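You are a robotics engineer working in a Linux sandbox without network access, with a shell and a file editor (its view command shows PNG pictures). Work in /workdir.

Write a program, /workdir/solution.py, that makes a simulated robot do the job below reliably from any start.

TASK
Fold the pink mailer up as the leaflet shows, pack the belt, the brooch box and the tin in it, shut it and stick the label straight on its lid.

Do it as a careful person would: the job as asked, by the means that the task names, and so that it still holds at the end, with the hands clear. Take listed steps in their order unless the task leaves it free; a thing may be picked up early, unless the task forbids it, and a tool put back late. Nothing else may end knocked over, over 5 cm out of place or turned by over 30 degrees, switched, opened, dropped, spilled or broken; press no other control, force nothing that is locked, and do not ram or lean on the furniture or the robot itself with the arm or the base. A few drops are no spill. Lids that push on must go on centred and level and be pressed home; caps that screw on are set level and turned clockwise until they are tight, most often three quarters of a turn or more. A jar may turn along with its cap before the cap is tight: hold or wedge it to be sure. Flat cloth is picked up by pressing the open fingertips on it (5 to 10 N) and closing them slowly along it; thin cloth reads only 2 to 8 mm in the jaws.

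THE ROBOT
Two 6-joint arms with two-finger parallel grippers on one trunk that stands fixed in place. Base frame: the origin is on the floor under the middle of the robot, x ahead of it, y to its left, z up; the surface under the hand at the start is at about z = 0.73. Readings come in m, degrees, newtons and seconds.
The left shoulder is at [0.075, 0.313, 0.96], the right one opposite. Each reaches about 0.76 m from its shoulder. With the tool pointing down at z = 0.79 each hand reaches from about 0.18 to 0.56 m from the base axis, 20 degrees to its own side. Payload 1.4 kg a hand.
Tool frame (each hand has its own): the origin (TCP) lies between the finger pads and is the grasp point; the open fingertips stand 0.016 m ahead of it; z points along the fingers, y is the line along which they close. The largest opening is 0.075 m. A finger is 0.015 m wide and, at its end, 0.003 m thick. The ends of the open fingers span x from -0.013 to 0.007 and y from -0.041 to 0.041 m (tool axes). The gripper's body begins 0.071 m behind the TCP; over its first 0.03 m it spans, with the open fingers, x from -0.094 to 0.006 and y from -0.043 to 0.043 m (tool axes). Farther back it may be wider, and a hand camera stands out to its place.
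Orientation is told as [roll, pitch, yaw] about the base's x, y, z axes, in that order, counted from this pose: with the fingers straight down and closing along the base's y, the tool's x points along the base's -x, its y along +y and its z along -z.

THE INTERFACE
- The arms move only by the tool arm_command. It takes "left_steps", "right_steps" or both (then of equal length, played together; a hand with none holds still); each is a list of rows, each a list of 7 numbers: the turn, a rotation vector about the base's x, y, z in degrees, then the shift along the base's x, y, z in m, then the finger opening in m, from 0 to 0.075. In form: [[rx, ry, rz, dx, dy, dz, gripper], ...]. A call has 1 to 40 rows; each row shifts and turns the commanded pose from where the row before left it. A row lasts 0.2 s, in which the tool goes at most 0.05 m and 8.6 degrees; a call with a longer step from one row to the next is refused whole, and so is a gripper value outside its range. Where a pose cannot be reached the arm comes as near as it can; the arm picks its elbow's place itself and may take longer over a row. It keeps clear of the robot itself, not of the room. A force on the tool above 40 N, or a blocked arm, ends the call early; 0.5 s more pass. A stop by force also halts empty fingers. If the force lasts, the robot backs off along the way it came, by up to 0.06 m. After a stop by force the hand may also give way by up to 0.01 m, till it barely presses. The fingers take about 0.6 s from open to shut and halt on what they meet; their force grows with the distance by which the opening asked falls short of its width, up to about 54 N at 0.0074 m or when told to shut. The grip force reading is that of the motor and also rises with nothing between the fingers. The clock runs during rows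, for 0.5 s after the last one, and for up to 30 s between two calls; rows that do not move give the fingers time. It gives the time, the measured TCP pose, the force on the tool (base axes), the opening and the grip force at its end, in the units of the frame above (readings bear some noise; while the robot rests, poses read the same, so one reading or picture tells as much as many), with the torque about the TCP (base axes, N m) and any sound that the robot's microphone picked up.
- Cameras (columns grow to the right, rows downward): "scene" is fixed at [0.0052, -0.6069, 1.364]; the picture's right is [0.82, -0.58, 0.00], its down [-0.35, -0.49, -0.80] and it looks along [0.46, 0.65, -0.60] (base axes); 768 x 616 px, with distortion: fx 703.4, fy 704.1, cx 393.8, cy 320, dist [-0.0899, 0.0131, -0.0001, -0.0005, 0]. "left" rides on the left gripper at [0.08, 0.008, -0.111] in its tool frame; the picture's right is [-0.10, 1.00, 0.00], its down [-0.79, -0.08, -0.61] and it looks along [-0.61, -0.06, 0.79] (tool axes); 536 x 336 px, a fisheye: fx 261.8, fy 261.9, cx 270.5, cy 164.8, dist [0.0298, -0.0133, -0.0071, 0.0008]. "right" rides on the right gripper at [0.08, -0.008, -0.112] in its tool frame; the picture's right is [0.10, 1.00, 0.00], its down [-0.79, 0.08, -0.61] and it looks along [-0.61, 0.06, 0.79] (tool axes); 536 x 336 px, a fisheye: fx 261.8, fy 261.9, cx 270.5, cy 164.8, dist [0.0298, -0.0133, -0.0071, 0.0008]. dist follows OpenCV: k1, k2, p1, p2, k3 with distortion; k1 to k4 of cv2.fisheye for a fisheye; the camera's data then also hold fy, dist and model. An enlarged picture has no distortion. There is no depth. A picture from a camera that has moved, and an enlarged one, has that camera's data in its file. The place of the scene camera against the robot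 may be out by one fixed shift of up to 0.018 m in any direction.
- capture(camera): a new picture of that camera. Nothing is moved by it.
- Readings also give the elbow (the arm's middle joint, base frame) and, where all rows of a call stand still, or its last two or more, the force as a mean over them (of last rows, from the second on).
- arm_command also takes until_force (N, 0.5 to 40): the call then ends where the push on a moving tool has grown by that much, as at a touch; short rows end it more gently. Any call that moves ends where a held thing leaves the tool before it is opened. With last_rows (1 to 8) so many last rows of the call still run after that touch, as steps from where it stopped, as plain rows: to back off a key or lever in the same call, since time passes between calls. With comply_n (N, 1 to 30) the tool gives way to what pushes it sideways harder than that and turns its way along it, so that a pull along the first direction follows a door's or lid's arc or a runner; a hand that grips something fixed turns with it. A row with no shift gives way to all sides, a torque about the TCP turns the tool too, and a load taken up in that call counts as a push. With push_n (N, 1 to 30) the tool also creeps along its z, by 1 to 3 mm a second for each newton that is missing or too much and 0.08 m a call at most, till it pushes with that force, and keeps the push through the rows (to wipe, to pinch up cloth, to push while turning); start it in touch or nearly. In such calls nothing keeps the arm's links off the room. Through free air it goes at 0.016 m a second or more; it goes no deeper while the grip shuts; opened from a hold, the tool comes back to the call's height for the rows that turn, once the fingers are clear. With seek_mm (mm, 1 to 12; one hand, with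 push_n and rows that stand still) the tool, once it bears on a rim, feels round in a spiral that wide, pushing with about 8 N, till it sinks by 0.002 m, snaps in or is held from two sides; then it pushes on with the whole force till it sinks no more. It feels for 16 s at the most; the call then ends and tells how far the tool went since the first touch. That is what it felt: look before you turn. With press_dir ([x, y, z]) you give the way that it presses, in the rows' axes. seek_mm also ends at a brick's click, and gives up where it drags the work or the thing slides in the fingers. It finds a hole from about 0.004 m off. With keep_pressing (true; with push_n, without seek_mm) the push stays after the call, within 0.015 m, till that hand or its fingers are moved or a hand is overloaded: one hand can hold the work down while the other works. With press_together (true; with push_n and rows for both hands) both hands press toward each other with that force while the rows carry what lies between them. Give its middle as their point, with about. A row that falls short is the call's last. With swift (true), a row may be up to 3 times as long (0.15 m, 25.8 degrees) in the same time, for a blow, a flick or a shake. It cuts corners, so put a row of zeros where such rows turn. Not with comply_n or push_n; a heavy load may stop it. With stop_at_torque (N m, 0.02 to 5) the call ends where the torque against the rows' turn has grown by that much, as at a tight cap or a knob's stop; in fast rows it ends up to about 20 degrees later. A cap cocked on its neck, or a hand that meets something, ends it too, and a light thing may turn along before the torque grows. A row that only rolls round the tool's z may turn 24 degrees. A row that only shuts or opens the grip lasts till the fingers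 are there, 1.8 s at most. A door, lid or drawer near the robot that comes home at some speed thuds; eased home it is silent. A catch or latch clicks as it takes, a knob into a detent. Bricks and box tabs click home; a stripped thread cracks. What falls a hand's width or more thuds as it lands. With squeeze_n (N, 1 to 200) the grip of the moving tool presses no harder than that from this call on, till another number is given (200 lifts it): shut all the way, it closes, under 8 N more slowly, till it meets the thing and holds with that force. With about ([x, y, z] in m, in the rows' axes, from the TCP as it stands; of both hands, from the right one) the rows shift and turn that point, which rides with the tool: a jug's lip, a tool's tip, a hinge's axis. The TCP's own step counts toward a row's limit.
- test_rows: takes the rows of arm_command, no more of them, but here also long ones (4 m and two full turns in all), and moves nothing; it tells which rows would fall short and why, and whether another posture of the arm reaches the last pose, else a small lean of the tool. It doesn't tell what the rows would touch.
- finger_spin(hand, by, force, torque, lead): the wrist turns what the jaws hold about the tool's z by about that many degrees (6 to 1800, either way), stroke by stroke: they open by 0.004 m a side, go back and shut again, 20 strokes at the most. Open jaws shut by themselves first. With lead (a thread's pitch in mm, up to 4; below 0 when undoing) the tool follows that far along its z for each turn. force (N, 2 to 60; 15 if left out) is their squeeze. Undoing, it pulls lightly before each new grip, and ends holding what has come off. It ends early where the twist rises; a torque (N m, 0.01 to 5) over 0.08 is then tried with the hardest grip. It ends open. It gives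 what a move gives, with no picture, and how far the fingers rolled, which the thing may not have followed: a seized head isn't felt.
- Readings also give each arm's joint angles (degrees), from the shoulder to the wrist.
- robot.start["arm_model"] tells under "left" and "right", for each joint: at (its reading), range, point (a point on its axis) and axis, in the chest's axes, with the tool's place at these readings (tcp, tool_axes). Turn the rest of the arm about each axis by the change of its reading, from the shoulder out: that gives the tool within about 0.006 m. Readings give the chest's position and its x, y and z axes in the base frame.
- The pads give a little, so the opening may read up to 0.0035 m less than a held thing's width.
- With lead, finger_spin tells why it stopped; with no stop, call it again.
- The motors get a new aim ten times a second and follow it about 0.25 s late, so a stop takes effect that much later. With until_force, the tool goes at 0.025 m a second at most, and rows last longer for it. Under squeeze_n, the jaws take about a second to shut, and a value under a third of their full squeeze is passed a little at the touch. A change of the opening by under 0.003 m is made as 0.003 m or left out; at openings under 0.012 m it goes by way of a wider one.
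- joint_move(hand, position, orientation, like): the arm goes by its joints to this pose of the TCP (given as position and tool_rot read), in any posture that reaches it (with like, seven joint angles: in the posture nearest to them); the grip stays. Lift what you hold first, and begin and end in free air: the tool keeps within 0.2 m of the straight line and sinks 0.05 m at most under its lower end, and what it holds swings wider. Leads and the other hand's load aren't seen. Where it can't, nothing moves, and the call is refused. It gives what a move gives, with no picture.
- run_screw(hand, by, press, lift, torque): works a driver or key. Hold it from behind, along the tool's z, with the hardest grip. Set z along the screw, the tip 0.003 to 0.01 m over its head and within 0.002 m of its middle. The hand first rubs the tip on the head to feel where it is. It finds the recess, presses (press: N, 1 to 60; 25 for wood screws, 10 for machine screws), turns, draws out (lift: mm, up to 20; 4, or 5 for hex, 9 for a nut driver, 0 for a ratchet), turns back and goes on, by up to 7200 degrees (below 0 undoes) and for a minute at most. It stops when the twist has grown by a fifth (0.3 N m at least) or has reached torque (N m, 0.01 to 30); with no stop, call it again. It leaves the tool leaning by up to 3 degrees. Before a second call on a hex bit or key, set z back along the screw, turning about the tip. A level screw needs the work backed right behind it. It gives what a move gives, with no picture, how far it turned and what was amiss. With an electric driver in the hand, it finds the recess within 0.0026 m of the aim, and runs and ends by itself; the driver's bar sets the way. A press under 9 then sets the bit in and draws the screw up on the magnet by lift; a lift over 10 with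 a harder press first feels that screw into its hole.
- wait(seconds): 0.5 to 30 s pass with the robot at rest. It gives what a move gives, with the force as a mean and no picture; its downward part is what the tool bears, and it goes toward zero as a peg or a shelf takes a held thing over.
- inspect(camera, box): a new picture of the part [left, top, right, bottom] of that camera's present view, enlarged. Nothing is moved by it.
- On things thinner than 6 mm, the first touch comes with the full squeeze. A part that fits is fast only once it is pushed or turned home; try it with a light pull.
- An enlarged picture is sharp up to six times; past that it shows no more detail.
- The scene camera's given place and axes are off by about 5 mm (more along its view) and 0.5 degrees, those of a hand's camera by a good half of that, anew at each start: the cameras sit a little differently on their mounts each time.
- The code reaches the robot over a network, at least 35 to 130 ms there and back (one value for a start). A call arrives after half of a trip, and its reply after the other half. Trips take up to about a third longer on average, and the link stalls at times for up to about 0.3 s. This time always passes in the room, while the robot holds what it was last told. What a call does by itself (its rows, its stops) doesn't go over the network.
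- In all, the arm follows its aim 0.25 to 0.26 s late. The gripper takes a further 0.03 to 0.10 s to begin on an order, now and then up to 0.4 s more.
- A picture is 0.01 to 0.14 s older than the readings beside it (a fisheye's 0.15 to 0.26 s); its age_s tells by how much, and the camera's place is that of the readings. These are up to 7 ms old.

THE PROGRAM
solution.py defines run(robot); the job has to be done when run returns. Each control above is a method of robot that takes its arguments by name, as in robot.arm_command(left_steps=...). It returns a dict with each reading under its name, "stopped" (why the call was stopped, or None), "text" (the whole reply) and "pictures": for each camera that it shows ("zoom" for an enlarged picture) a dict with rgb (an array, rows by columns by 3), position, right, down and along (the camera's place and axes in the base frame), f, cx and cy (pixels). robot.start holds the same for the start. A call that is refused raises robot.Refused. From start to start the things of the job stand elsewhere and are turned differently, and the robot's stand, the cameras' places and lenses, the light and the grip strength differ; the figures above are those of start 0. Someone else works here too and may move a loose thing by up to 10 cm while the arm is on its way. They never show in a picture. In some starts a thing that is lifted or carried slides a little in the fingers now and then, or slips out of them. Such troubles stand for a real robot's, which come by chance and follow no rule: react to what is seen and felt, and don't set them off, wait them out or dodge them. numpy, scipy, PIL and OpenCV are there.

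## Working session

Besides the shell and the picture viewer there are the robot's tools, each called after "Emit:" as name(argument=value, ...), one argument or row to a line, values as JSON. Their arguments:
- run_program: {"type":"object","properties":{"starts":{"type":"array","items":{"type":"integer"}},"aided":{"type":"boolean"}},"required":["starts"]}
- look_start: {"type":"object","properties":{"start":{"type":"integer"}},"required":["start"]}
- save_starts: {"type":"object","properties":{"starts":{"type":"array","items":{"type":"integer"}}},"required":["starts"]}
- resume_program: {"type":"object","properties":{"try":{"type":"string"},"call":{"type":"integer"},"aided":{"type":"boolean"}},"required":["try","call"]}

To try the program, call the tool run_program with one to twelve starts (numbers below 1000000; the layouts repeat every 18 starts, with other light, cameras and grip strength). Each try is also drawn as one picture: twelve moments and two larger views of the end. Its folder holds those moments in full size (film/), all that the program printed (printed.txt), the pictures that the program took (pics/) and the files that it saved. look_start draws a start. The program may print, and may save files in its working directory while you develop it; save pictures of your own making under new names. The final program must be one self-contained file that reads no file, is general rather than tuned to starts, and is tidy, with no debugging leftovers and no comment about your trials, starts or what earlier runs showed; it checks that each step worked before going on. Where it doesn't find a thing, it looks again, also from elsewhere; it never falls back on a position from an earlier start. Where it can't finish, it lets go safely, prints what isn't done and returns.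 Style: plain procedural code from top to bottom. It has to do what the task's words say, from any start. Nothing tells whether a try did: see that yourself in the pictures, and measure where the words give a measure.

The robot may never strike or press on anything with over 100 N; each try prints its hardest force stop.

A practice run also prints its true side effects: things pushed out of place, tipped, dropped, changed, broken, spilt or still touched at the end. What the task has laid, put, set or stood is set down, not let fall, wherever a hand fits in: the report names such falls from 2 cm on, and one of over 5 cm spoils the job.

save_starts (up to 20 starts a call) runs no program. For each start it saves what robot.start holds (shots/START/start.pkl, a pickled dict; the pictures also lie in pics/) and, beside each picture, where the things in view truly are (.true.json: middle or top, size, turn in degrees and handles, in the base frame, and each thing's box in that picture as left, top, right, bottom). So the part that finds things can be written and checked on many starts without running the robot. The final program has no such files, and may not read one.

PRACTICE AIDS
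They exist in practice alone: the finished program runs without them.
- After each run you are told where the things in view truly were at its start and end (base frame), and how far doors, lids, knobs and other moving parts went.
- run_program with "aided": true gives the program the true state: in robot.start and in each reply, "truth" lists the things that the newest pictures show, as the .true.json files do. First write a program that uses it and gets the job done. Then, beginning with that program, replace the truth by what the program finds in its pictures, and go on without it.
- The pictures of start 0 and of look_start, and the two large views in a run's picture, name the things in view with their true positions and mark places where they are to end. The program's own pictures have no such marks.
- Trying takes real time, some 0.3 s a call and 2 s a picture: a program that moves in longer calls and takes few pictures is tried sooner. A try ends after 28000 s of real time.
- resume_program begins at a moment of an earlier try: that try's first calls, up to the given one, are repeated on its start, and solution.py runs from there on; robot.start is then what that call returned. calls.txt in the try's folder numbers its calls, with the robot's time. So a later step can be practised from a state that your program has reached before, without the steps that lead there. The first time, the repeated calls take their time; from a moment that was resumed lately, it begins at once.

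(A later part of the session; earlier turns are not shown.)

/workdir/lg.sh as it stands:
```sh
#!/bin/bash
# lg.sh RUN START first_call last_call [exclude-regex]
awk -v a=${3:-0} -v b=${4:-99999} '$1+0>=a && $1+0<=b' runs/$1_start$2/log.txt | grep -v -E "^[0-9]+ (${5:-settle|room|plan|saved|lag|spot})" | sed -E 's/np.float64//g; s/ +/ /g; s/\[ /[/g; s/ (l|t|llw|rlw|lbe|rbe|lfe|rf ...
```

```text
truly, parts that move: pink mailer left inner wall turns from 90 (shut) to 0 (open) degrees: 0 at the start, 0 to 112.7 on the way, 53 at the end; pink mailer left wall top turns from 90 (shut) to 0 (open) degrees: 0 at the start, -0.1 to 76.2 on the way, 32.6 at the end; pink mailer left outer wall turns from 90 (shut) to 0 (open) degrees: -0 at the start, -0.2 to 91.1 on the way, 19.6 at the end; pink mailer left back ear turns from 90 (shut) to 0 (open) degrees: 0 at the start, -12 to 160.5 on the way, 58.8 at the end; pink mailer left front ear turns from 90 (shut) to 0 (open) degrees: -0 at the start, -19.3 to 160.6 on the way, 64.1 at the end; pink mailer left lid wing turns from 90 (shut) to 0 (open) degrees: 0 at the start, -8.6 to 0 on the way, -0.3 at the end; pink mailer front wall turns from 90 (shut) to 0 (open) degrees: 0 at the start, 0 to 143.4 on the way, 82.9 at the end; pink mailer back wall turns from 90 (shut) to 0 (open) degrees: -0 at the start, -0 to 141.9 on the way, 74.7 at the end
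Trouble: the right hand did not get hold of the card
Trouble: the left side's tabs did not click
Trouble: a flap does not give way to the left hand
Trouble: the left side's tabs did not click
FAILED do_left_side Failed('it did not work in several tries')

start 31: the program ran to its end; ended at 2279 s after 1989 calls; force stops 0; side effects: none; picture: runs/077_start31/film.png
truly, at the start (base frame, m): pink mailer middle [0.347, -0.066, 0.731], turned -88.0 degrees; belt middle [0.309, 0.276, 0.744], turned -87.0 degrees; pink mailer inside top [0.351, -0.066, 0.733], turned -88.0 degrees; brooch box middle [0.389, 0.281, 0.744], turned -83.0 degrees; tin middle [0.469, 0.285, 0.744], turned -87.0 degrees; label middle [0.414, -0.302, 0.805], turned -121.0 degrees; pink mailer front wall middle [0.263, -0.068, 0.731], turned to 0.0 degrees (shut 90.0, open 0.0); pink mailer right front ear middle [0.267, -0.177, 0.731], turned to -0.0 degrees (shut 90.0, open 0.0); pink mailer right outer wall middle [0.35, -0.185, 0.731], turned to -0.0 degrees (shut 90.0, open 0.0); pink mailer back wall middle [0.432, -0.064, 0.731], turned to -0.0 degrees (shut 90.0, open 0.0); pink mailer right wall top middle [0.351, -0.219, 0.731], turned to 0.0 degrees (shut 90.0, open 0.0); pink mailer right back ear middle [0.433, -0.172, 0.731], turned to 0.0 degrees (shut 90.0, open 0.0); pink mailer left front ear middle [0.261, 0.041, 0.731], turned to -0.0 degrees (shut 90.0, open 0.0); pink mailer left outer wall middle [0.344, 0.053, 0.731], turned to -0.0 degrees (shut 90.0, open 0.0); pink mailer right inner wall middle [0.352, -0.252, 0.731], turned to 0.0 degrees (shut 90.0, open 0.0); pink mailer left back ear middle [0.427, 0.045, 0.731], turned to 0.0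 degrees (shut 90.0, open 0.0)
truly, at the end (base frame, m): pink mailer middle [0.439, -0.019, 0.731], turned -84.0 degrees; belt middle [0.309, 0.276, 0.744], turned -87.0 degrees; pink mailer inside top [0.443, -0.018, 0.733], turned -84.0 degrees; brooch box middle [0.389, 0.281, 0.744], turned -83.0 degrees; tin middle [0.469, 0.285, 0.744], turned -87.0 degrees; label middle [0.414, -0.302, 0.805], turned -121.0 degrees; label feeder middle [0.453, -0.326, 0.767], turned -121.0 degrees; order tray middle [0.389, 0.281, 0.736], turned -87.0 degrees; pink mailer right inner wall middle [0.458, -0.204, 0.732], turned to 0.1 degrees (shut 90.0, open 0.0); pink mailer right front ear middle [0.394, -0.11, 0.769], turned to 85.6 degrees (shut 90.0, open 0.0); pink mailer right wall top middle [0.454, -0.171, 0.732], turned to 0.1 degrees (shut 90.0, open 0.0); pink mailer left wall top middle [0.425, 0.127, 0.734], turned to 151.9 degrees (shut 90.0, open 0.0); pink mailer right outer wall middle [0.451, -0.137, 0.732], turned to 0.4 degrees (shut 90.0, open 0.0); pink mailer left front ear middle [0.377, 0.061, 0.769], turned to 87.9 degrees (shut 90.0, open 0.0); pink mailer right lid wing middle [0.525, -0.11, 0.843], turned to 0.1 degrees (shut 90.0, open 0.0); pink mailer left outer wall middle [0.427, 0.1, 0.732], turned to 1.2 degrees (shut 90.0, open 0.0)
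truly, parts that move: pink mailer front wall turns from 90 (shut) to 0 (open) degrees: 0 at the start, 0 to 138.8 on the way, 50.6 at the end; pink mailer right front ear turns from 90 (shut) to 0 (open) degrees: -0 at the start, -8.1 to 160.6 on the way, 85.6 at the end; pink mailer right outer wall turns from 90 (shut) to 0 (open) degrees: -0 at the start, -0.1 to 12.9 on the way, 0.4 at the end; pink mailer back wall turns from 90 (shut) to 0 (open) degrees: -0 at the start, -0.6 to 92.6 on the way, 78.5 at the end; pink mailer right wall top turns from 90 (shut) to 0 (open) degrees: 0 at the start, -0.4 to 6.1 on the way, 0.1 at the end; pink mailer right back ear turns from 90 (shut) to 0 (open) degrees: 0 at the start, -10.4 to 154.4 on the way, 87.2 at the end; pink mailer left front ear turns from 90 (shut) to 0 (open) degrees: -0 at the start, -8.1 to 160.2 on the way, 87.9 at the end; pink mailer left outer wall turns from 90 (shut) to 0 (open) degrees: -0 at the start, -0.4 to 38.9 on the way, 1.2 at the end
Trouble: the right hand did not get hold of the card
Trouble: the left side's tabs did not click
Trouble: the left side's tabs did not click
Trouble: the right hand did not get hold of the card
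FAILED do_left_side Failed('it did not work in several tries')

start 32: the program ran to its end; ended at 2067 s after 1725 calls; force stops 1, the hardest at 40 N; side effects: order tray was pushed out of place; picture: runs/077_start32/film.png
truly, at the start (base frame, m): pink mailer middle [0.433, -0.158, 0.731], turned -78.0 degrees; belt middle [0.397, 0.133, 0.744], turned 3.0 degrees; pink mailer inside top [0.437, -0.157, 0.733], turned -78.0 degrees; brooch box middle [0.393, 0.213, 0.744], turned 7.0 degrees; tin middle [0.389, 0.293, 0.744], turned 3.0 degrees; label middle [0.428, -0.461, 0.805], turned -113.0 degrees; pink mailer front wall middle [0.351, -0.176, 0.731], turned to 0.0 degrees (shut 90.0, open 0.0); pink mailer right front ear middle [0.375, -0.282, 0.731], turned to -0.0 degrees (shut 90.0, open 0.0); pink mailer right outer wall middle [0.458, -0.275, 0.731], turned to -0.0 degrees (shut 90.0, open 0.0); pink mailer left front ear middle [0.329, -0.069, 0.731], turned to -0.0 degrees (shut 90.0, open 0.0); pink mailer right wall top middle [0.465, -0.308, 0.731], turned to 0.0 degrees (shut 90.0, open 0.0); pink mailer left inner wall middle [0.394, 0.024, 0.731], turned to 0.0 degrees (shut 90.0, open 0.0); pink mailer right inner wall middle [0.472, -0.34, 0.731], turned to 0.0 degrees (shut 90.0, open 0.0); pink mailer left wall top middle [0.401, -0.009, 0.731], turned to 0.0 degrees (shut 90.0, open 0.0); pink mailer left outer wall middle [0.408, -0.042, 0.731], turned to -0.0 degrees (shut 90.0, open 0.0); pink mailer back wall middle [0.516, -0.141, 0.731], turned to -0.0 degrees (shut 90.0, open 0.0)
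truly, at the end (base frame, m): label middle [0.355, -0.05, 0.792], turned -95.0 degrees; order tray middle [0.377, 0.322, 0.736], turned 0.0 degrees; label feeder middle [0.469, -0.479, 0.767], turned -113.0 degrees; pink mailer right wall top middle [0.351, -0.109, 0.793], turned to 87.0 degrees (shut 90.0, open 0.0); pink mailer right outer wall middle [0.351, -0.113, 0.762], turned to 89.6 degrees (shut 90.0, open 0.0); pink mailer right inner wall middle [0.351, -0.105, 0.763], turned to 92.3 degrees (shut 90.0, open 0.0); pink mailer left wall top middle [0.364, 0.061, 0.793], turned to 80.7 degrees (shut 90.0, open 0.0); pink mailer left outer wall middle [0.365, 0.064, 0.762], turned to 89.6 degrees (shut 90.0, open 0.0); pink mailer left inner wall middle [0.364, 0.057, 0.764], turned to 98.5 degrees (shut 90.0, open 0.0); pink mailer left lid wing middle [0.365, 0.053, 0.768], turned to 89.0 degrees (shut 90.0, open 0.0); pink mailer lid middle [0.358, -0.024, 0.79], turned to 91.4 degrees (shut 90.0, open 0.0); pink mailer front wall middle [0.303, -0.02, 0.762], turned to 89.3 degrees (shut 90.0, open 0.0); pink mailer back wall middle [0.411, -0.029, 0.762], turned to 91.1 degrees (shut 90.0, open 0.0)
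truly, parts that move: pink mailer front wall turns from 90 (shut) to 0 (open) degrees: 0 at the start, -0.5 to 137 on the way, 89.3 at the end; pink mailer right front ear turns from 90 (shut) to 0 (open) degrees: -0 at the start, -4.6 to 160.7 on the way, 89.5 at the end; pink mailer right outer wall turns from 90 (shut) to 0 (open) degrees: -0 at the start, -0.6 to 90.4 on the way, 89.6 at the end; pink mailer left front ear turns from 90 (shut) to 0 (open) degrees: -0 at the start, -4.6 to 160.1 on the way, 89.5 at the end; pink mailer right wall top turns from 90 (shut) to 0 (open) degrees: 0 at the start, -0.2 to 98.1 on the way, 87 at the end; pink mailer left inner wall turns from 90 (shut) to 0 (open) degrees: 0 at the start, 0 to 109.8 on the way, 98.5 at the end; pink mailer right inner wall turns from 90 (shut) to 0 (open) degrees: 0 at the start, 0 to 110.7 on the way, 92.3 at the end; pink mailer left wall top turns from 90 (shut) to 0 (open) degrees: 0 at the start, 0 to 82.5 on the way, 80.7 at the end
Trouble: the tin is not where it was

start 33: the program ran to its end; ended at 2120 s after 1752 calls; force stops 0; side effects: none; picture: runs/077_start33/film.png
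truly, at the start (base frame, m): pink mailer middle [0.377, -0.116, 0.731], turned -81.0 degrees; belt middle [0.529, 0.12, 0.744], turned -4.0 degrees; pink mailer inside top [0.381, -0.115, 0.733], turned -81.0 degrees; brooch box middle [0.535, 0.2, 0.744], turned 0.0 degrees; tin middle [0.54, 0.279, 0.744], turned -4.0 degrees; label middle [0.462, -0.37, 0.805], turned -107.0 degrees; pink mailer front wall middle [0.294, -0.129, 0.731], turned to 0.0 degrees (shut 90.0, open 0.0); pink mailer right front ear middle [0.313, -0.237, 0.731], turned to -0.0 degrees (shut 90.0, open 0.0); pink mailer right outer wall middle [0.397, -0.233, 0.731], turned to -0.0 degrees (shut 90.0, open 0.0); pink mailer left front ear middle [0.278, -0.022, 0.731], turned to -0.0 degrees (shut 90.0, open 0.0); pink mailer right wall top middle [0.402, -0.267, 0.731], turned to 0.0 degrees (shut 90.0, open 0.0); pink mailer right inner wall middle [0.408, -0.299, 0.731], turned to 0.0 degrees (shut 90.0, open 0.0); pink mailer back wall middle [0.461, -0.102, 0.731], turned to -0.0 degrees (shut 90.0, open 0.0); pink mailer left outer wall middle [0.358, 0.002, 0.731], turned to -0.0 degrees (shut 90.0, open 0.0); pink mailer right back ear middle [0.477, -0.209, 0.731], turned to 0.0 degrees (shut 90.0, open 0.0); pink mailer left wall top middle [0.352, 0.035, 0.731], turned to 0.0 degrees (shut 90.0, open 0.0)
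truly, at the end (base frame, m): label middle [0.395, -0.062, 0.792], turned -93.0 degrees; label feeder middle [0.505, -0.383, 0.767], turned -107.0 degrees; pink mailer right wall top middle [0.393, -0.123, 0.793], turned to 88.6 degrees (shut 90.0, open 0.0); pink mailer right outer wall middle [0.393, -0.126, 0.762], turned to 89.5 degrees (shut 90.0, open 0.0); pink mailer right inner wall middle [0.394, -0.119, 0.763], turned to 90.7 degrees (shut 90.0, open 0.0); pink mailer right lid wing middle [0.395, -0.113, 0.768], turned to 94.6 degrees (shut 90.0, open 0.0); pink mailer left wall top middle [0.402, 0.047, 0.793], turned to 85.4 degrees (shut 90.0, open 0.0); pink mailer lid middle [0.398, -0.038, 0.79], turned to 91.4 degrees (shut 90.0, open 0.0); order tray middle [0.544, 0.222, 0.736], turned -5.0 degrees; pink mailer front wall middle [0.343, -0.035, 0.762], turned to 89.3 degrees (shut 90.0, open 0.0); pink mailer tuck flap middle [0.346, -0.035, 0.761], turned to 88.2 degrees (shut 90.0, open 0.0); pink mailer left outer wall middle [0.402, 0.051, 0.762], turned to 89.6 degrees (shut 90.0, open 0.0); pink mailer left inner wall middle [0.401, 0.044, 0.763], turned to 93.9 degrees (shut 90.0, open 0.0); pink mailer left lid wing middle [0.402, 0.037, 0.768], turned to 95.9 degrees (shut 90.0, open 0.0); pink mailer back wall middle [0.451, -0.04, 0.762], turned to 91.2 degrees (shut 90.0, open 0.0)
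truly, parts that move: pink mailer front wall turns from 90 (shut) to 0 (open) degrees: 0 at the start, 0 to 140.6 on the way, 89.3 at the end; pink mailer right front ear turns from 90 (shut) to 0 (open) degrees: -0 at the start, -11.8 to 159.7 on the way, 89.5 at the end; pink mailer right outer wall turns from 90 (shut) to 0 (open) degrees: -0 at the start, -0.1 to 90.4 on the way, 89.5 at the end; pink mailer left front ear turns from 90 (shut) to 0 (open) degrees: -0 at the start, -11.8 to 158.3 on the way, 89.5 at the end; pink mailer right wall top turns from 90 (shut) to 0 (open) degrees: 0 at the start, -0.5 to 98.3 on the way, 88.6 at the end; pink mailer right inner wall turns from 90 (shut) to 0 (open) degrees: 0 at the start, 0 to 103.7 on the way, 90.7 at the end; pink mailer back wall turns from 90 (shut) to 0 (open) degrees: -0 at the start, -0.7 to 142.2 on the way, 91.2 at the end; pink mailer left outer wall turns from 90 (shut) to 0 (open) degrees: -0 at the start, -0.1 to 90.4 on the way, 89.6 at the end

start 34: the program ran to its end; ended at 1571 s after 1464 calls; force stops 1, the hardest at 40 N; side effects: none; picture: runs/077_start34/film.png
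truly, at the start (base frame, m): pink mailer middle [0.414, -0.095, 0.731], turned -99.0 degrees; belt middle [0.361, 0.319, 0.744], turned -96.0 degrees; pink mailer inside top [0.418, -0.096, 0.733], turned -99.0 degrees; brooch box middle [0.44, 0.311, 0.744], turned -92.0 degrees; tin middle [0.52, 0.304, 0.744], turned -96.0 degrees; label middle [0.493, -0.339, 0.805], turned -94.0 degrees; pink mailer front wall middle [0.33, -0.082, 0.731], turned to 0.0 degrees (shut 90.0, open 0.0); pink mailer right front ear middle [0.314, -0.189, 0.731], turned to -0.0 degrees (shut 90.0, open 0.0); pink mailer left front ear middle [0.349, 0.025, 0.731], turned to -0.0 degrees (shut 90.0, open 0.0); pink mailer right outer wall middle [0.395, -0.213, 0.731], turned to -0.0 degrees (shut 90.0, open 0.0); pink mailer left outer wall middle [0.432, 0.022, 0.731], turned to -0.0 degrees (shut 90.0, open 0.0); pink mailer right wall top middle [0.389, -0.246, 0.731], turned to 0.0 degrees (shut 90.0, open 0.0); pink mailer back wall middle [0.497, -0.109, 0.731], turned to -0.0 degrees (shut 90.0, open 0.0); pink mailer left wall top middle [0.438, 0.056, 0.731], turned to 0.0 degrees (shut 90.0, open 0.0); pink mailer right inner wall middle [0.384, -0.279, 0.731], turned to 0.0 degrees (shut 90.0, open 0.0); pink mailer right back ear middle [0.478, -0.216, 0.731], turned to 0.0 degrees (shut 90.0, open 0.0)
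truly, at the end (base frame, m): pink mailer middle [0.35, 0.148, 0.733], turned -103.0 degrees; belt middle [0.361, 0.326, 0.744], turned -96.0 degrees; pink mailer inside top [0.354, 0.147, 0.735], turned -103.0 degrees; brooch box middle [0.44, 0.312, 0.744], turned -92.0 degrees; tin middle [0.52, 0.304, 0.744], turned -96.0 degrees; label middle [0.493, -0.339, 0.805], turned -94.0 degrees; pink mailer left inner wall middle [0.382, 0.282, 0.79], turned to 9.4 degrees (shut 90.0, open 0.0); pink mailer left front ear middle [0.327, 0.249, 0.771], turned to 70.3 degrees (shut 90.0, open 0.0); pink mailer left wall top middle [0.383, 0.29, 0.758], turned to 73.9 degrees (shut 90.0, open 0.0); pink mailer left outer wall middle [0.376, 0.262, 0.744], turned to 20.5 degrees (shut 90.0, open 0.0); pink mailer left lid wing middle [0.463, 0.224, 0.838], turned to -1.0 degrees (shut 90.0, open 0.0); pink mailer left back ear middle [0.409, 0.222, 0.767], turned to 90.2 degrees (shut 90.0, open 0.0); order tray middle [0.44, 0.312, 0.736], turned -96.0 degrees; pink mailer front wall middle [0.286, 0.163, 0.763], turned to 65.6 degrees (shut 90.0, open 0.0); pink mailer lid middle [0.44, 0.128, 0.838], turned to -0.4 degrees (shut 90.0, open 0.0); pink mailer tuck flap middle [0.467, 0.122, 0.912], turned to 0.5 degrees (shut 90.0, open 0.0)
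truly, parts that move: pink mailer front wall turns from 90 (shut) to 0 (open) degrees: 0 at the start, 0 to 137.9 on the way, 65.6 at the end; pink mailer right front ear turns from 90 (shut) to 0 (open) degrees: -0 at the start, -6.4 to 160.3 on the way, 87.5 at the end; pink mailer left front ear turns from 90 (shut) to 0 (open) degrees: -0 at the start, -6.4 to 158.5 on the way, 70.3 at the end; pink mailer right outer wall turns from 90 (shut) to 0 (open) degrees: -0 at the start, -0 to 11.7 on the way, 0.8 at the end; pink mailer left outer wall turns from 90 (shut) to 0 (open) degrees: -0 at the start, -0.1 to 73.7 on the way, 20.5 at the end; pink mailer right wall top turns from 90 (shut) to 0 (open) degrees: 0 at the start, -0.2 to 5.7 on the way, 0.5 at the end; pink mailer back wall turns from 90 (shut) to 0 (open) degrees: -0 at the start, -0 to 140.4 on the way, 72.1 at the end; pink mailer left wall top turns from 90 (shut) to 0 (open) degrees: 0 at the start, 0 to 154.4 on the way, 73.9 at the end
Trouble: the right hand did not get hold of the card
Trouble: the left side's tabs did not click
Trouble: the left hand did not get hold of the card
FAILED do_left_side Failed('it did not work in several tries')

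start 35: the program ran to its end; ended at 1707 s after 1638 calls; force stops 2, the hardest at 40 N; side effects: none; picture: runs/077_start35/film.png
truly, at the start (base frame, m): pink mailer middle [0.442, -0.047, 0.731], turned -81.0 degrees; belt middle [0.737, 0.32, 0.744], turned 81.0 degrees; pink mailer inside top [0.446, -0.047, 0.733], turned -81.0 degrees; brooch box middle [0.658, 0.333, 0.744], turned 85.0 degrees; tin middle [0.579, 0.346, 0.744], turned 81.0 degrees; label middle [0.542, -0.24, 0.805], turned -121.0 degrees; pink mailer left inner wall middle [0.415, 0.137, 0.731], turned to 0.0 degrees (shut 90.0, open 0.0); pink mailer left wall top middle [0.42, 0.104, 0.731], turned to 0.0 degrees (shut 90.0, open 0.0); pink mailer left front ear middle [0.344, 0.048, 0.731], turned to -0.0 degrees (shut 90.0, open 0.0); pink mailer left outer wall middle [0.425, 0.07, 0.731], turned to -0.0 degrees (shut 90.0, open 0.0); pink mailer left back ear middle [0.508, 0.072, 0.731], turned to 0.0 degrees (shut 90.0, open 0.0); pink mailer right inner wall middle [0.47, -0.232, 0.731], turned to 0.0 degrees (shut 90.0, open 0.0); label feeder middle [0.58, -0.263, 0.767], turned -121.0 degrees; pink mailer right wall top middle [0.465, -0.199, 0.731], turned to 0.0 degrees (shut 90.0, open 0.0); pink mailer right front ear middle [0.376, -0.167, 0.731], turned to -0.0 degrees (shut 90.0, open 0.0); pink mailer front wall middle [0.359, -0.06, 0.731], turned to 0.0 degrees (shut 90.0, open 0.0)
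truly, at the end (base frame, m): pink mailer middle [0.383, 0.059, 0.731], turned -91.0 degrees; belt middle [0.737, 0.32, 0.744], turned 81.0 degrees; pink mailer inside top [0.387, 0.059, 0.733], turned -91.0 degrees; brooch box middle [0.658, 0.333, 0.744], turned 85.0 degrees; tin middle [0.579, 0.346, 0.744], turned 81.0 degrees; label middle [0.542, -0.24, 0.805], turned -121.0 degrees; pink mailer left inner wall middle [0.385, 0.2, 0.777], turned to 63.9 degrees (shut 90.0, open 0.0); pink mailer left wall top middle [0.385, 0.209, 0.747], turned to 36.8 degrees (shut 90.0, open 0.0); pink mailer left front ear middle [0.349, 0.151, 0.763], turned to 72.1 degrees (shut 90.0, open 0.0); pink mailer left outer wall middle [0.384, 0.177, 0.738], turned to 12.0 degrees (shut 90.0, open 0.0); pink mailer left lid wing middle [0.471, 0.157, 0.841], turned to -1.0 degrees (shut 90.0, open 0.0); pink mailer left back ear middle [0.423, 0.145, 0.766], turned to 86.0 degrees (shut 90.0, open 0.0); pink mailer right inner wall middle [0.38, -0.127, 0.733], turned to 0.8 degrees (shut 90.0, open 0.0); pink mailer front wall middle [0.326, 0.059, 0.761], turned to 83.6 degrees (shut 90.0, open 0.0); pink mailer right wall top middle [0.381, -0.094, 0.732], turned to 0.8 degrees (shut 90.0, open 0.0); label feeder middle [0.58, -0.263, 0.767], turned -121.0 degrees
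truly, parts that move: pink mailer left inner wall turns from 90 (shut) to 0 (open) degrees: 0 at the start, 0 to 123 on the way, 63.9 at the end; pink mailer left wall top turns from 90 (shut) to 0 (open) degrees: 0 at the start, 0 to 74 on the way, 36.8 at the end; pink mailer left front ear turns from 90 (shut) to 0 (open) degrees: -0 at the start, -16.7 to 160.5 on the way, 72.1 at the end; pink mailer left outer wall turns from 90 (shut) to 0 (open) degrees: -0 at the start, -0 to 91.1 on the way, 12 at the end; pink mailer left back ear turns from 90 (shut) to 0 (open) degrees: 0 at the start, -13.5 to 152.9 on the way, 86 at the end; pink mailer right inner wall turns from 90 (shut) to 0 (open) degrees: 0 at the start, 0 to 1.3 on the way, 0.8 at the end; pink mailer right wall top turns from 90 (shut) to 0 (open) degrees: 0 at the start, -0.2 to 4.4 on the way, 0.8 at the end; pink mailer right front ear turns from 90 (shut) to 0 (open) degrees: -0 at the start, -16.7 to 161.4 on the way, 77.9 at the end
Trouble: the left side's tabs did not click
Trouble: a flap does not give way to the left hand
Trouble: the left side's tabs did not click
FAILED do_left_side Failed('it did not work in several tries')

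start 36: the program ran to its end; ended at 1866 s after 1796 calls; force stops 0; side effects: none; picture: runs/077_start36/film.png
truly, at the start (base frame, m): pink mailer middle [0.393, -0.079, 0.731], turned -114.0 degrees; belt middle [0.543, 0.235, 0.744], turned 26.0 degrees; pink mailer inside top [0.397, -0.081, 0.733], turned -114.0 degrees; brooch box middle [0.507, 0.307, 0.744], turned 30.0 degrees; tin middle [0.472, 0.378, 0.744], turned 26.0 degrees; label middle [0.451, -0.351, 0.805], turned -120.0 degrees; pink mailer right front ear middle [0.273, -0.144, 0.731], turned to -0.0 degrees (shut 90.0, open 0.0); pink mailer front wall middle [0.317, -0.045, 0.731], turned to 0.0 degrees (shut 90.0, open 0.0); pink mailer right outer wall middle [0.345, -0.188, 0.731], turned to -0.0 degrees (shut 90.0, open 0.0); pink mailer right wall top middle [0.331, -0.219, 0.731], turned to 0.0 degrees (shut 90.0, open 0.0); pink mailer right inner wall middle [0.318, -0.249, 0.731], turned to 0.0 degrees (shut 90.0, open 0.0); pink mailer right back ear middle [0.425, -0.212, 0.731], turned to 0.0 degrees (shut 90.0, open 0.0); pink mailer back wall middle [0.471, -0.114, 0.731], turned to -0.0 degrees (shut 90.0, open 0.0); pink mailer left front ear middle [0.362, 0.054, 0.731], turned to -0.0 degrees (shut 90.0, open 0.0); pink mailer left outer wall middle [0.442, 0.03, 0.731], turned to -0.0 degrees (shut 90.0, open 0.0); pink mailer left back ear middle [0.514, -0.014, 0.731], turned to 0.0 degrees (shut 90.0, open 0.0)
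truly, at the end (base frame, m): pink mailer middle [0.392, 0.034, 0.731], turned -80.0 degrees; belt middle [0.543, 0.235, 0.744], turned 26.0 degrees; pink mailer inside top [0.396, 0.035, 0.733], turned -80.0 degrees; brooch box middle [0.507, 0.307, 0.744], turned 30.0 degrees; tin middle [0.472, 0.378, 0.744], turned 26.0 degrees; label middle [0.451, -0.351, 0.805], turned -120.0 degrees; label feeder middle [0.49, -0.373, 0.767], turned -120.0 degrees; pink mailer left inner wall middle [0.366, 0.173, 0.776], turned to 67.8 degrees (shut 90.0, open 0.0); pink mailer left wall top middle [0.365, 0.182, 0.746], turned to 34.7 degrees (shut 90.0, open 0.0); pink mailer left front ear middle [0.329, 0.127, 0.763], turned to 41.1 degrees (shut 90.0, open 0.0); pink mailer left lid wing middle [0.447, 0.145, 0.844], turned to -1.4 degrees (shut 90.0, open 0.0); pink mailer left outer wall middle [0.37, 0.151, 0.738], turned to 11.6 degrees (shut 90.0, open 0.0); pink mailer right inner wall middle [0.425, -0.149, 0.733], turned to 0.3 degrees (shut 90.0, open 0.0); order tray middle [0.507, 0.307, 0.736], turned 26.0 degrees; pink mailer left back ear middle [0.411, 0.129, 0.764], turned to 78.1 degrees (shut 90.0, open 0.0); pink mailer right front ear middle [0.366, -0.075, 0.763], turned to 40.9 degrees (shut 90.0, open 0.0)
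truly, parts that move: pink mailer right front ear turns from 90 (shut) to 0 (open) degrees: -0 at the start, -5.9 to 160.5 on the way, 40.9 at the end; pink mailer front wall turns from 90 (shut) to 0 (open) degrees: 0 at the start, 0 to 137.7 on the way, 78 at the end; pink mailer right outer wall turns from 90 (shut) to 0 (open) degrees: -0 at the start, -0.1 to 12.2 on the way, 0.4 at the end; pink mailer right wall top turns from 90 (shut) to 0 (open) degrees: 0 at the start, -0.3 to 6.2 on the way, 0.8 at the end; pink mailer right inner wall turns from 90 (shut) to 0 (open) degrees: 0 at the start, 0 to 1.2 on the way, 0.3 at the end; pink mailer right back ear turns from 90 (shut) to 0 (open) degrees: 0 at the start, -8.8 to 155.8 on the way, 87.7 at the end; pink mailer back wall turns from 90 (shut) to 0 (open) degrees: -0 at the start, -0 to 140.4 on the way, 80.5 at the end; pink mailer left front ear turns from 90 (shut) to 0 (open) degrees: -0 at the start, -5.9 to 159.2 on the way, 41.1 at the end
Trouble: the left side's tabs did not click
Trouble: the left side's tabs did not click
Trouble: the left side's tabs did not click
FAILED do_left_side Failed('it did not work in several tries')

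start 37: the program ran to its end; ended at 1799 s after 1592 calls; force stops 2, the hardest at 40 N; side effects: none; picture: runs/077_start37/film.png
truly, at the start (base frame, m): pink mailer middle [0.47, -0.051, 0.731], turned -54.0 degrees; belt middle [0.566, 0.288, 0.744], turned 66.0 degrees; pink mailer inside top [0.473, -0.048, 0.733], turned -54.0 degrees; brooch box middle [0.492, 0.32, 0.744], turned 70.0 degrees; tin middle [0.419, 0.352, 0.744], turned 66.0 degrees; label middle [0.54, -0.382, 0.805], turned -89.0 degrees; label feeder middle [0.585, -0.381, 0.767], turned -89.0 degrees; order tray middle [0.492, 0.32, 0.736], turned 66.0 degrees; pink mailer right front ear middle [0.467, -0.187, 0.731], turned to -0.0 degrees (shut 90.0, open 0.0); yellow t-shirt middle [0.685, -0.575, 0.736], its own corners (two of the hem, then the upper outer ends) [[0.519, -0.699, 0.732], [0.851, -0.699, 0.732], [0.754, -0.596, 0.735], [0.616, -0.591, 0.735]], the middle of its top edge [0.685, -0.675, 0.736], 51% lying open; pink mailer right inner wall middle [0.58, -0.201, 0.731], turned to 0.0 degrees (shut 90.0, open 0.0); pink mailer right wall top middle [0.56, -0.174, 0.731], turned to 0.0 degrees (shut 90.0, open 0.0); pink mailer right outer wall middle [0.54, -0.147, 0.731], turned to -0.0 degrees (shut 90.0, open 0.0); pink mailer front wall middle [0.402, -0.1, 0.731], turned to 0.0 degrees (shut 90.0, open 0.0)
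truly, at the end (base frame, m): pink mailer middle [0.374, -0.019, 0.731], turned -90.0 degrees; belt middle [0.566, 0.288, 0.744], turned 66.0 degrees; pink mailer inside top [0.378, -0.019, 0.733], turned -90.0 degrees; brooch box middle [0.492, 0.32, 0.744], turned 70.0 degrees; tin middle [0.419, 0.352, 0.744], turned 66.0 degrees; label middle [0.54, -0.382, 0.805], turned -89.0 degrees; pink mailer right inner wall middle [0.373, -0.205, 0.732], turned to 0.5 degrees (shut 90.0, open 0.0); order tray middle [0.492, 0.32, 0.736], turned 66.0 degrees; pink mailer right wall top middle [0.373, -0.171, 0.732], turned to 0.7 degrees (shut 90.0, open 0.0); pink mailer left inner wall middle [0.374, 0.119, 0.777], turned to 69.1 degrees (shut 90.0, open 0.0); pink mailer left wall top middle [0.374, 0.131, 0.748], turned to 37.3 degrees (shut 90.0, open 0.0); pink mailer right front ear middle [0.338, -0.11, 0.763], turned to 73.0 degrees (shut 90.0, open 0.0); pink mailer right outer wall middle [0.373, -0.138, 0.732], turned to 0.1 degrees (shut 90.0, open 0.0); pink mailer right lid wing middle [0.459, -0.118, 0.841], turned to -1.1 degrees (shut 90.0, open 0.0); pink mailer left front ear middle [0.337, 0.078, 0.763], turned to 62.0 degrees (shut 90.0, open 0.0); pink mailer left outer wall middle [0.374, 0.1, 0.738], turned to 13.0 degrees (shut 90.0, open 0.0)
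truly, parts that move: pink mailer right front ear turns from 90 (shut) to 0 (open) degrees: -0 at the start, -10.3 to 160.6 on the way, 73 at the end; pink mailer right inner wall turns from 90 (shut) to 0 (open) degrees: 0 at the start, 0 to 1.4 on the way, 0.5 at the end; pink mailer right wall top turns from 90 (shut) to 0 (open) degrees: 0 at the start, -0.3 to 4.7 on the way, 0.7 at the end; pink mailer right outer wall turns from 90 (shut) to 0 (open) degrees: -0 at the start, -0.1 to 10.9 on the way, 0.1 at the end; pink mailer front wall turns from 90 (shut) to 0 (open) degrees: 0 at the start, 0 to 139.9 on the way, 82.4 at the end; pink mailer left inner wall turns from 90 (shut) to 0 (open) degrees: 0 at the start, 0 to 128.7 on the way, 69.1 at the end; pink mailer left wall top turns from 90 (shut) to 0 (open) degrees: 0 at the start, -0.2 to 74.5 on the way, 37.3 at the end; pink mailer left outer wall turns from 90 (shut) to 0 (open) degrees: -0 at the start, -0 to 91.1 on the way, 13 at the end
Trouble: the left side's tabs did not click
Trouble: a flap does not give way to the left hand
Trouble: the right hand did not get hold of the card
FAILED do_left_side Failed('it did not work in several tries')

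start 38: the program ran to its end; ended at 1588 s after 1348 calls; force stops 0; side effects: none; picture: runs/077_start38/film.png
truly, at the start (base frame, m): pink mailer middle [0.272, 0.052, 0.731], turned -105.0 degrees; belt middle [0.188, 0.49, 0.744], turned -145.0 degrees; pink mailer inside top [0.276, 0.051, 0.733], turned -105.0 degrees; brooch box middle [0.234, 0.425, 0.744], turned -141.0 degrees; tin middle [0.28, 0.36, 0.744], turned -145.0 degrees; label middle [0.34, -0.265, 0.805], turned -69.0 degrees; pink mailer right outer wall middle [0.241, -0.063, 0.731], turned to -0.0 degrees (shut 90.0, open 0.0); pink mailer back wall middle [0.354, 0.03, 0.731], turned to -0.0 degrees (shut 90.0, open 0.0); order tray middle [0.234, 0.425, 0.736], turned -145.0 degrees; pink mailer front wall middle [0.191, 0.074, 0.731], turned to 0.0 degrees (shut 90.0, open 0.0); pink mailer right back ear middle [0.324, -0.075, 0.731], turned to 0.0 degrees (shut 90.0, open 0.0); pink mailer right front ear middle [0.163, -0.031, 0.731], turned to -0.0 degrees (shut 90.0, open 0.0); pink mailer right wall top middle [0.232, -0.095, 0.731], turned to 0.0 degrees (shut 90.0, open 0.0); pink mailer right inner wall middle [0.223, -0.128, 0.731], turned to 0.0 degrees (shut 90.0, open 0.0); pink mailer left outer wall middle [0.304, 0.167, 0.731], turned to -0.0 degrees (shut 90.0, open 0.0); pink mailer left back ear middle [0.381, 0.135, 0.731], turned to 0.0 degrees (shut 90.0, open 0.0)
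truly, at the end (base frame, m): pink mailer middle [0.389, 0.0, 0.731], turned -75.0 degrees; belt middle [0.188, 0.49, 0.744], turned -145.0 degrees; pink mailer inside top [0.393, 0.001, 0.733], turned -75.0 degrees; brooch box middle [0.42, -0.029, 0.741], turned -68.0 degrees; tin middle [0.28, 0.36, 0.744], turned -145.0 degrees; label middle [0.34, -0.265, 0.805], turned -69.0 degrees; order tray middle [0.234, 0.425, 0.736], turned -145.0 degrees; label feeder middle [0.382, -0.249, 0.767], turned -69.0 degrees; yellow t-shirt middle [0.485, -0.475, 0.736], its own corners (two of the hem, then the upper outer ends) [[0.319, -0.599, 0.732], [0.651, -0.599, 0.732], [0.554, -0.496, 0.735], [0.416, -0.491, 0.735]], the middle of its top edge [0.485, -0.575, 0.736], 51% lying open; pink mailer right wall top middle [0.411, -0.082, 0.793], turned to 88.1 degrees (shut 90.0, open 0.0); pink mailer right lid wing middle [0.468, -0.082, 0.845], turned to 0.4 degrees (shut 90.0, open 0.0); pink mailer right outer wall middle [0.412, -0.085, 0.762], turned to 89.5 degrees (shut 90.0, open 0.0); pink mailer right inner wall middle [0.41, -0.079, 0.763], turned to 91.3 degrees (shut 90.0, open 0.0); pink mailer right back ear middle [0.44, -0.075, 0.761], turned to 89.5 degrees (shut 90.0, open 0.0); pink mailer left lid wing middle [0.419, 0.111, 0.845], turned to -1.2 degrees (shut 90.0, open 0.0); pink mailer front wall middle [0.337, -0.013, 0.762], turned to 89.4 degrees (shut 90.0, open 0.0)
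truly, parts that move: pink mailer right outer wall turns from 90 (shut) to 0 (open) degrees: -0 at the start, -0.3 to 90.2 on the way, 89.5 at the end; pink mailer back wall turns from 90 (shut) to 0 (open) degrees: -0 at the start, -0 to 142.6 on the way, 89.7 at the end; pink mailer front wall turns from 90 (shut) to 0 (open) degrees: 0 at the start, 0 to 141.5 on the way, 89.4 at the end; pink mailer right back ear turns from 90 (shut) to 0 (open) degrees: 0 at the start, -13.5 to 160.7 on the way, 89.5 at the end; pink mailer right front ear turns from 90 (shut) to 0 (open) degrees: -0 at the start, -13.8 to 158.8 on the way, 89.5 at the end; pink mailer right wall top turns from 90 (shut) to 0 (open) degrees: 0 at the start, -0.1 to 98.4 on the way, 88.1 at the end; pink mailer right inner wall turns from 90 (shut) to 0 (open) degrees: 0 at the start, -0.4 to 105 on the way, 91.3 at the end; pink mailer left outer wall turns from 90 (shut) to 0 (open) degrees: -0 at the start, -0.1 to 90.5 on the way, 89.6 at the end
Trouble: the brooch box is not where it was
Trouble: the brooch box is not where it was
Trouble: the brooch box is not where it was
Trouble: the brooch box is not where it was
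Trouble: there is no room for the left hand to work
Trouble: there is no room for the left hand to work
Trouble: there is no room for the left hand to work
Trouble: there is no room for the left hand to work
Trouble: there is no room for the left hand to work
Trouble: there is no room for the left hand to work
FAILED do_packing Failed('the belt is not in the mailer')

start 39: the program ran to its end; ended at 1784 s after 1566 calls; force stops 0; side effects: none; picture: runs/077_start39/film.png
truly, at the start (base frame, m): pink mailer middle [0.342, -0.03, 0.731], turned -108.0 degrees; belt middle [0.349, 0.296, 0.744], turned -5.0 degrees; pink mailer inside top [0.346, -0.031, 0.733], turned -108.0 degrees; brooch box middle [0.355, 0.376, 0.744], turned -1.0 degrees; tin middle [0.362, 0.456, 0.744], turned -5.0 degrees; label middle [0.427, -0.259, 0.805], turned -116.0 degrees; pink mailer front wall middle [0.262, -0.004, 0.731], turned to 0.0 degrees (shut 90.0, open 0.0); pink mailer right front ear middle [0.229, -0.107, 0.731], turned to -0.0 degrees (shut 90.0, open 0.0); pink mailer right outer wall middle [0.305, -0.143, 0.731], turned to -0.0 degrees (shut 90.0, open 0.0); order tray middle [0.355, 0.376, 0.736], turned -5.0 degrees; pink mailer left front ear middle [0.298, 0.099, 0.731], turned to -0.0 degrees (shut 90.0, open 0.0); pink mailer right wall top middle [0.294, -0.175, 0.731], turned to 0.0 degrees (shut 90.0, open 0.0); pink mailer back wall middle [0.423, -0.057, 0.731], turned to -0.0 degrees (shut 90.0, open 0.0); pink mailer left inner wall middle [0.401, 0.147, 0.731], turned to 0.0 degrees (shut 90.0, open 0.0); pink mailer left outer wall middle [0.38, 0.083, 0.731], turned to -0.0 degrees (shut 90.0, open 0.0);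 pink mailer right back ear middle [0.387, -0.159, 0.731], turned to 0.0 degrees (shut 90.0, open 0.0)
truly, at the end (base frame, m): pink mailer middle [0.416, -0.005, 0.731], turned -84.0 degrees; belt middle [0.434, 0.035, 0.741], turned -16.0 degrees; pink mailer inside top [0.42, -0.005, 0.733], turned -84.0 degrees; brooch box middle [0.448, -0.036, 0.741], turned -80.0 degrees; tin middle [0.408, -0.006, 0.749], turned -3.0 degrees; label middle [0.427, -0.259, 0.805], turned -116.0 degrees; order tray middle [0.356, 0.376, 0.736], turned -5.0 degrees; label feeder middle [0.467, -0.278, 0.767], turned -116.0 degrees; pink mailer left lid wing middle [0.441, 0.074, 0.846], turned to 91.0 degrees (shut 90.0, open 0.0); pink mailer left wall top middle [0.407, 0.079, 0.793], turned to 81.7 degrees (shut 90.0, open 0.0); pink mailer right wall top middle [0.425, -0.09, 0.793], turned to 87.8 degrees (shut 90.0, open 0.0); pink mailer left outer wall middle [0.406, 0.083, 0.762], turned to 89.6 degrees (shut 90.0, open 0.0); pink mailer left inner wall middle [0.407, 0.076, 0.764], turned to 97.6 degrees (shut 90.0, open 0.0); pink mailer right lid wing middle [0.457, -0.078, 0.846], turned to 90.8 degrees (shut 90.0, open 0.0); pink mailer right outer wall middle [0.425, -0.093, 0.762], turned to 89.5 degrees (shut 90.0, open 0.0); pink mailer right inner wall middle [0.424, -0.086, 0.763], turned to 91.5 degrees (shut 90.0, open 0.0)
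truly, parts that move: pink mailer front wall turns from 90 (shut) to 0 (open) degrees: 0 at the start, 0 to 140.9 on the way, 90.3 at the end; pink mailer right front ear turns from 90 (shut) to 0 (open) degrees: -0 at the start, -12.5 to 161.9 on the way, 89.5 at the end; pink mailer right outer wall turns from 90 (shut) to 0 (open) degrees: -0 at the start, -1.2 to 90.4 on the way, 89.5 at the end; pink mailer left front ear turns from 90 (shut) to 0 (open) degrees: -0 at the start, -12.5 to 157.9 on the way, 89.5 at the end; pink mailer right wall top turns from 90 (shut) to 0 (open) degrees: 0 at the start, -0.6 to 98 on the way, 87.8 at the end; pink mailer back wall turns from 90 (shut) to 0 (open) degrees: -0 at the start, -0 to 127.8 on the way, 89.7 at the end; pink mailer left inner wall turns from 90 (shut) to 0 (open) degrees: 0 at the start, 0 to 111.5 on the way, 97.6 at the end; pink mailer left outer wall turns from 90 (shut) to 0 (open) degrees: -0 at the start, -0.2 to 90.2 on the way, 89.6 at the end
Trouble: the arms cannot make a move: right hand would fall short: row 1, 2 (row 1: the arm would meet the other arm; short by 0.004 m and 0.0 degrees; no clear posture reaches the last pose from here; it does with the tool turned by [3.0, -15.0, 0.0] degrees about the base axes)
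Trouble: a place is out of the right arm's reach
Trouble: a place is out of the right arm's reach
FAILED do_lid Failed('it did not work in several tries')
```

```bash
cd /workdir; for s in 28 29 30 31 32 33 34 35 36 37 38 39; do echo -n "$s: "; grep -E "=====" runs/077_start$s/log.txt | awk '{printf "%s ", $1}'; echo; done; a=$(grep "===== 5" runs/077_start29/log.txt | cut -d' ' -f1); W=150 ./lg.sh 077 29 $a $((a+150)) | head -24
```

```text
28: 0 165 359 1035 1186 1335 1705 
29: 0 155 349 460 597 746 
30: 0 155 344 451 594 743 
31: 0 165 351 793 942 1085 
32: 0 165 342 459 614 767 908 1008 1204 1359 1468 1592 1725 
33: 0 165 307 525 674 821 923 1023 1208 1454 1561 1617 1752 
34: 0 165 299 418 662 809 
35: 0 165 395 510 659 814 
36: 0 165 359 476 623 772 
37: 0 165 361 472 623 770 
38: 0 135 371 486 692 841 1077 1169 
39: 0 165 408 517 656 803 953 1051 1248 1413 1520 
746 LOOK 6 c=0.95 moved 0.8,2.8,0.3 fw:74 bw:71 lfe:93 lbe:89 | err -1.8,-0.9,0.1 | M[380 -46 731] -90 t0 fw=74 rbe=86 rfe=91
746 ===== 5 do_left_side t=844 real=894
746 place 2.8 [371.1 -46.4 730.3] -89.9 0
766 pinched 2.2 r aim [84. 43.2 34.8] is [85. 42.3 34.5] M[380 -45 732] -89 t0 bw=71 fw=74 lbe=89 rbe=90 rfe=91
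782 LOOK 3 c=0.94 moved -1.2,5.9,-0.1 lfe:90 lbe:89 | err -2.0,5.0,-0.0 | M[380 -45 732] -90 t0 bw=91 fw=74 lbe=89 rbe=90 rfe=91
789 rocked r aim [91.8 26.8 29. ] is [94.5 26.4 29.5] M[385 -47 751] -92 t12 bw=90 fw=74 rbe=88 rfe=90 row=11 rwt=1
798 rolled 28.4 l aim [-65. 32. 22.7] is [-57.4 42.3 39. ] M[385 -47 732] -92 t0 lbe=90 lfe=93 liw=97 low=90 lwt=51 rbe=89 rfe=90 rwt=1
800 STOP stopped in row 1 (left hand): the held thing left the tool; the comman
810 squeezed 9 8.3 l aim [-84.5 32. 17. ] is [-77.5 40.4 22.2] M[386 -47 731] -92 t0 bw=91 lbe=90 lfe=90 liw=124 low=90 lwt=56 rbe=89 rfe=90 rwt=1
812 lock 9 10.4 l aim [-84.5 32. 17. ] is [-76.6 40.1 22.5] M[386 -47 731] -92 t0 lbe=90 lfe=90 liw=123 low=90 lwt=54 rbe=89 rfe=90 rwt=1
814 lock 12 10.8 l aim [-84.5 32. 11. ] is [-76.1 40.7 21.7] M[386 -47 731] -92 t0 lbe=90 lfe=90 liw=122 low=90 lwt=54 rbe=89 rfe=90 rwt=1
816 lock 20 19.4 l aim [-84.5 32. 11. ] is [-73.4 39.3 19.6] M[386 -47 731] -92 t0 lbe=90 lfe=90 liw=120 low=90 lwt=46 rbe=89 rfe=90 rwt=1
838 pinched 2.5 r aim [38. -58.8 35.6] is [38.7 -59.1 35.3] M[387 -47 732] -90 t0 bw=91 fw=80 lbe=90 lfe=90 liw=121 low=90 lwt=58 rbe=86 rfe=90
845 changed r aim [38. -51.6 35.9] is [37.5 -48.1 35.1] M[390 -45 731] -89 t0 bw=91 fw=91 lbe=90 lfe=90 liw=118 low=90 lwt=62 rbe=86 rfe=90
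847 lock 9 9.0 l aim [-84.5 32. 17. ] is [-81.8 39.6 20.1] M[390 -45 731] -89 t0 bw=91 fw=91 lbe=90 lfe=90 liw=118 low=90 lwt=62 rbe=86 rfe=90
849 lock 12 9.0 l aim [-84.5 32. 11. ] is [-81.3 39.3 19.1] M[390 -45 731] -89 t0 bw=91 fw=91 lbe=90 lfe=90 liw=118 low=90 lwt=62 rbe=86 rfe=90
851 lock 20 9.0 l aim [-84.5 32. 11. ] is [-80.8 39.6 19. ] M[390 -45 731] -89 t0 bw=91 fw=91 lbe=90 lfe=90 liw=117 low=90 lwt=62 rbe=86 rfe=90
854 pressed l aim [-83. 32. 11.] is [-79. 37.7 17.3] M[390 -45 731] -89 t0 bw=81 fw=91 lbe=89 lfe=90 liw=103 low=89 lwt=69 rbe=86 rfe=90
866 squeezed 9 8.6 l aim [-84.5 32. 17. ] is [-82. 35.2 17.7] M[390 -45 731] -89 t0 bw=82 fw=91 lbe=90 lfe=90 liw=110 low=90 lwt=70 rbe=86 rfe=90
868 lock 9 9.0 l aim [-84.5 32. 17. ] is [-81.9 35.4 17.7] M[390 -45 731] -89 t0 bw=82 fw=91 lbe=90 lfe=90 liw=111 low=90 lwt=69 rbe=86 rfe=90
870 lock 12 9.0 l aim [-84.5 32. 11. ] is [-81.3 35.4 16.9] M[390 -45 731] -89 t0 bw=82 fw=91 lbe=90 lfe=90 liw=111 low=90 lwt=69 rbe=86 rfe=90
872 lock 20 9.0 l aim [-84.5 32. 11. ] is [-81.5 34.9 16.6] M[390 -45 731] -89 t0 bw=82 fw=91 lbe=90 lfe=90 liw=111 low=90 lwt=69 rbe=86 rfe=90
892 pinched 2.2 r aim [84. 37.1 32.2] is [84.8 36.4 31.9] M[389 -45 732] -89 t0 lbe=90 lfe=90 liw=111 low=90 lwt=69 rbe=91 rfe=90 rwt=1
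```

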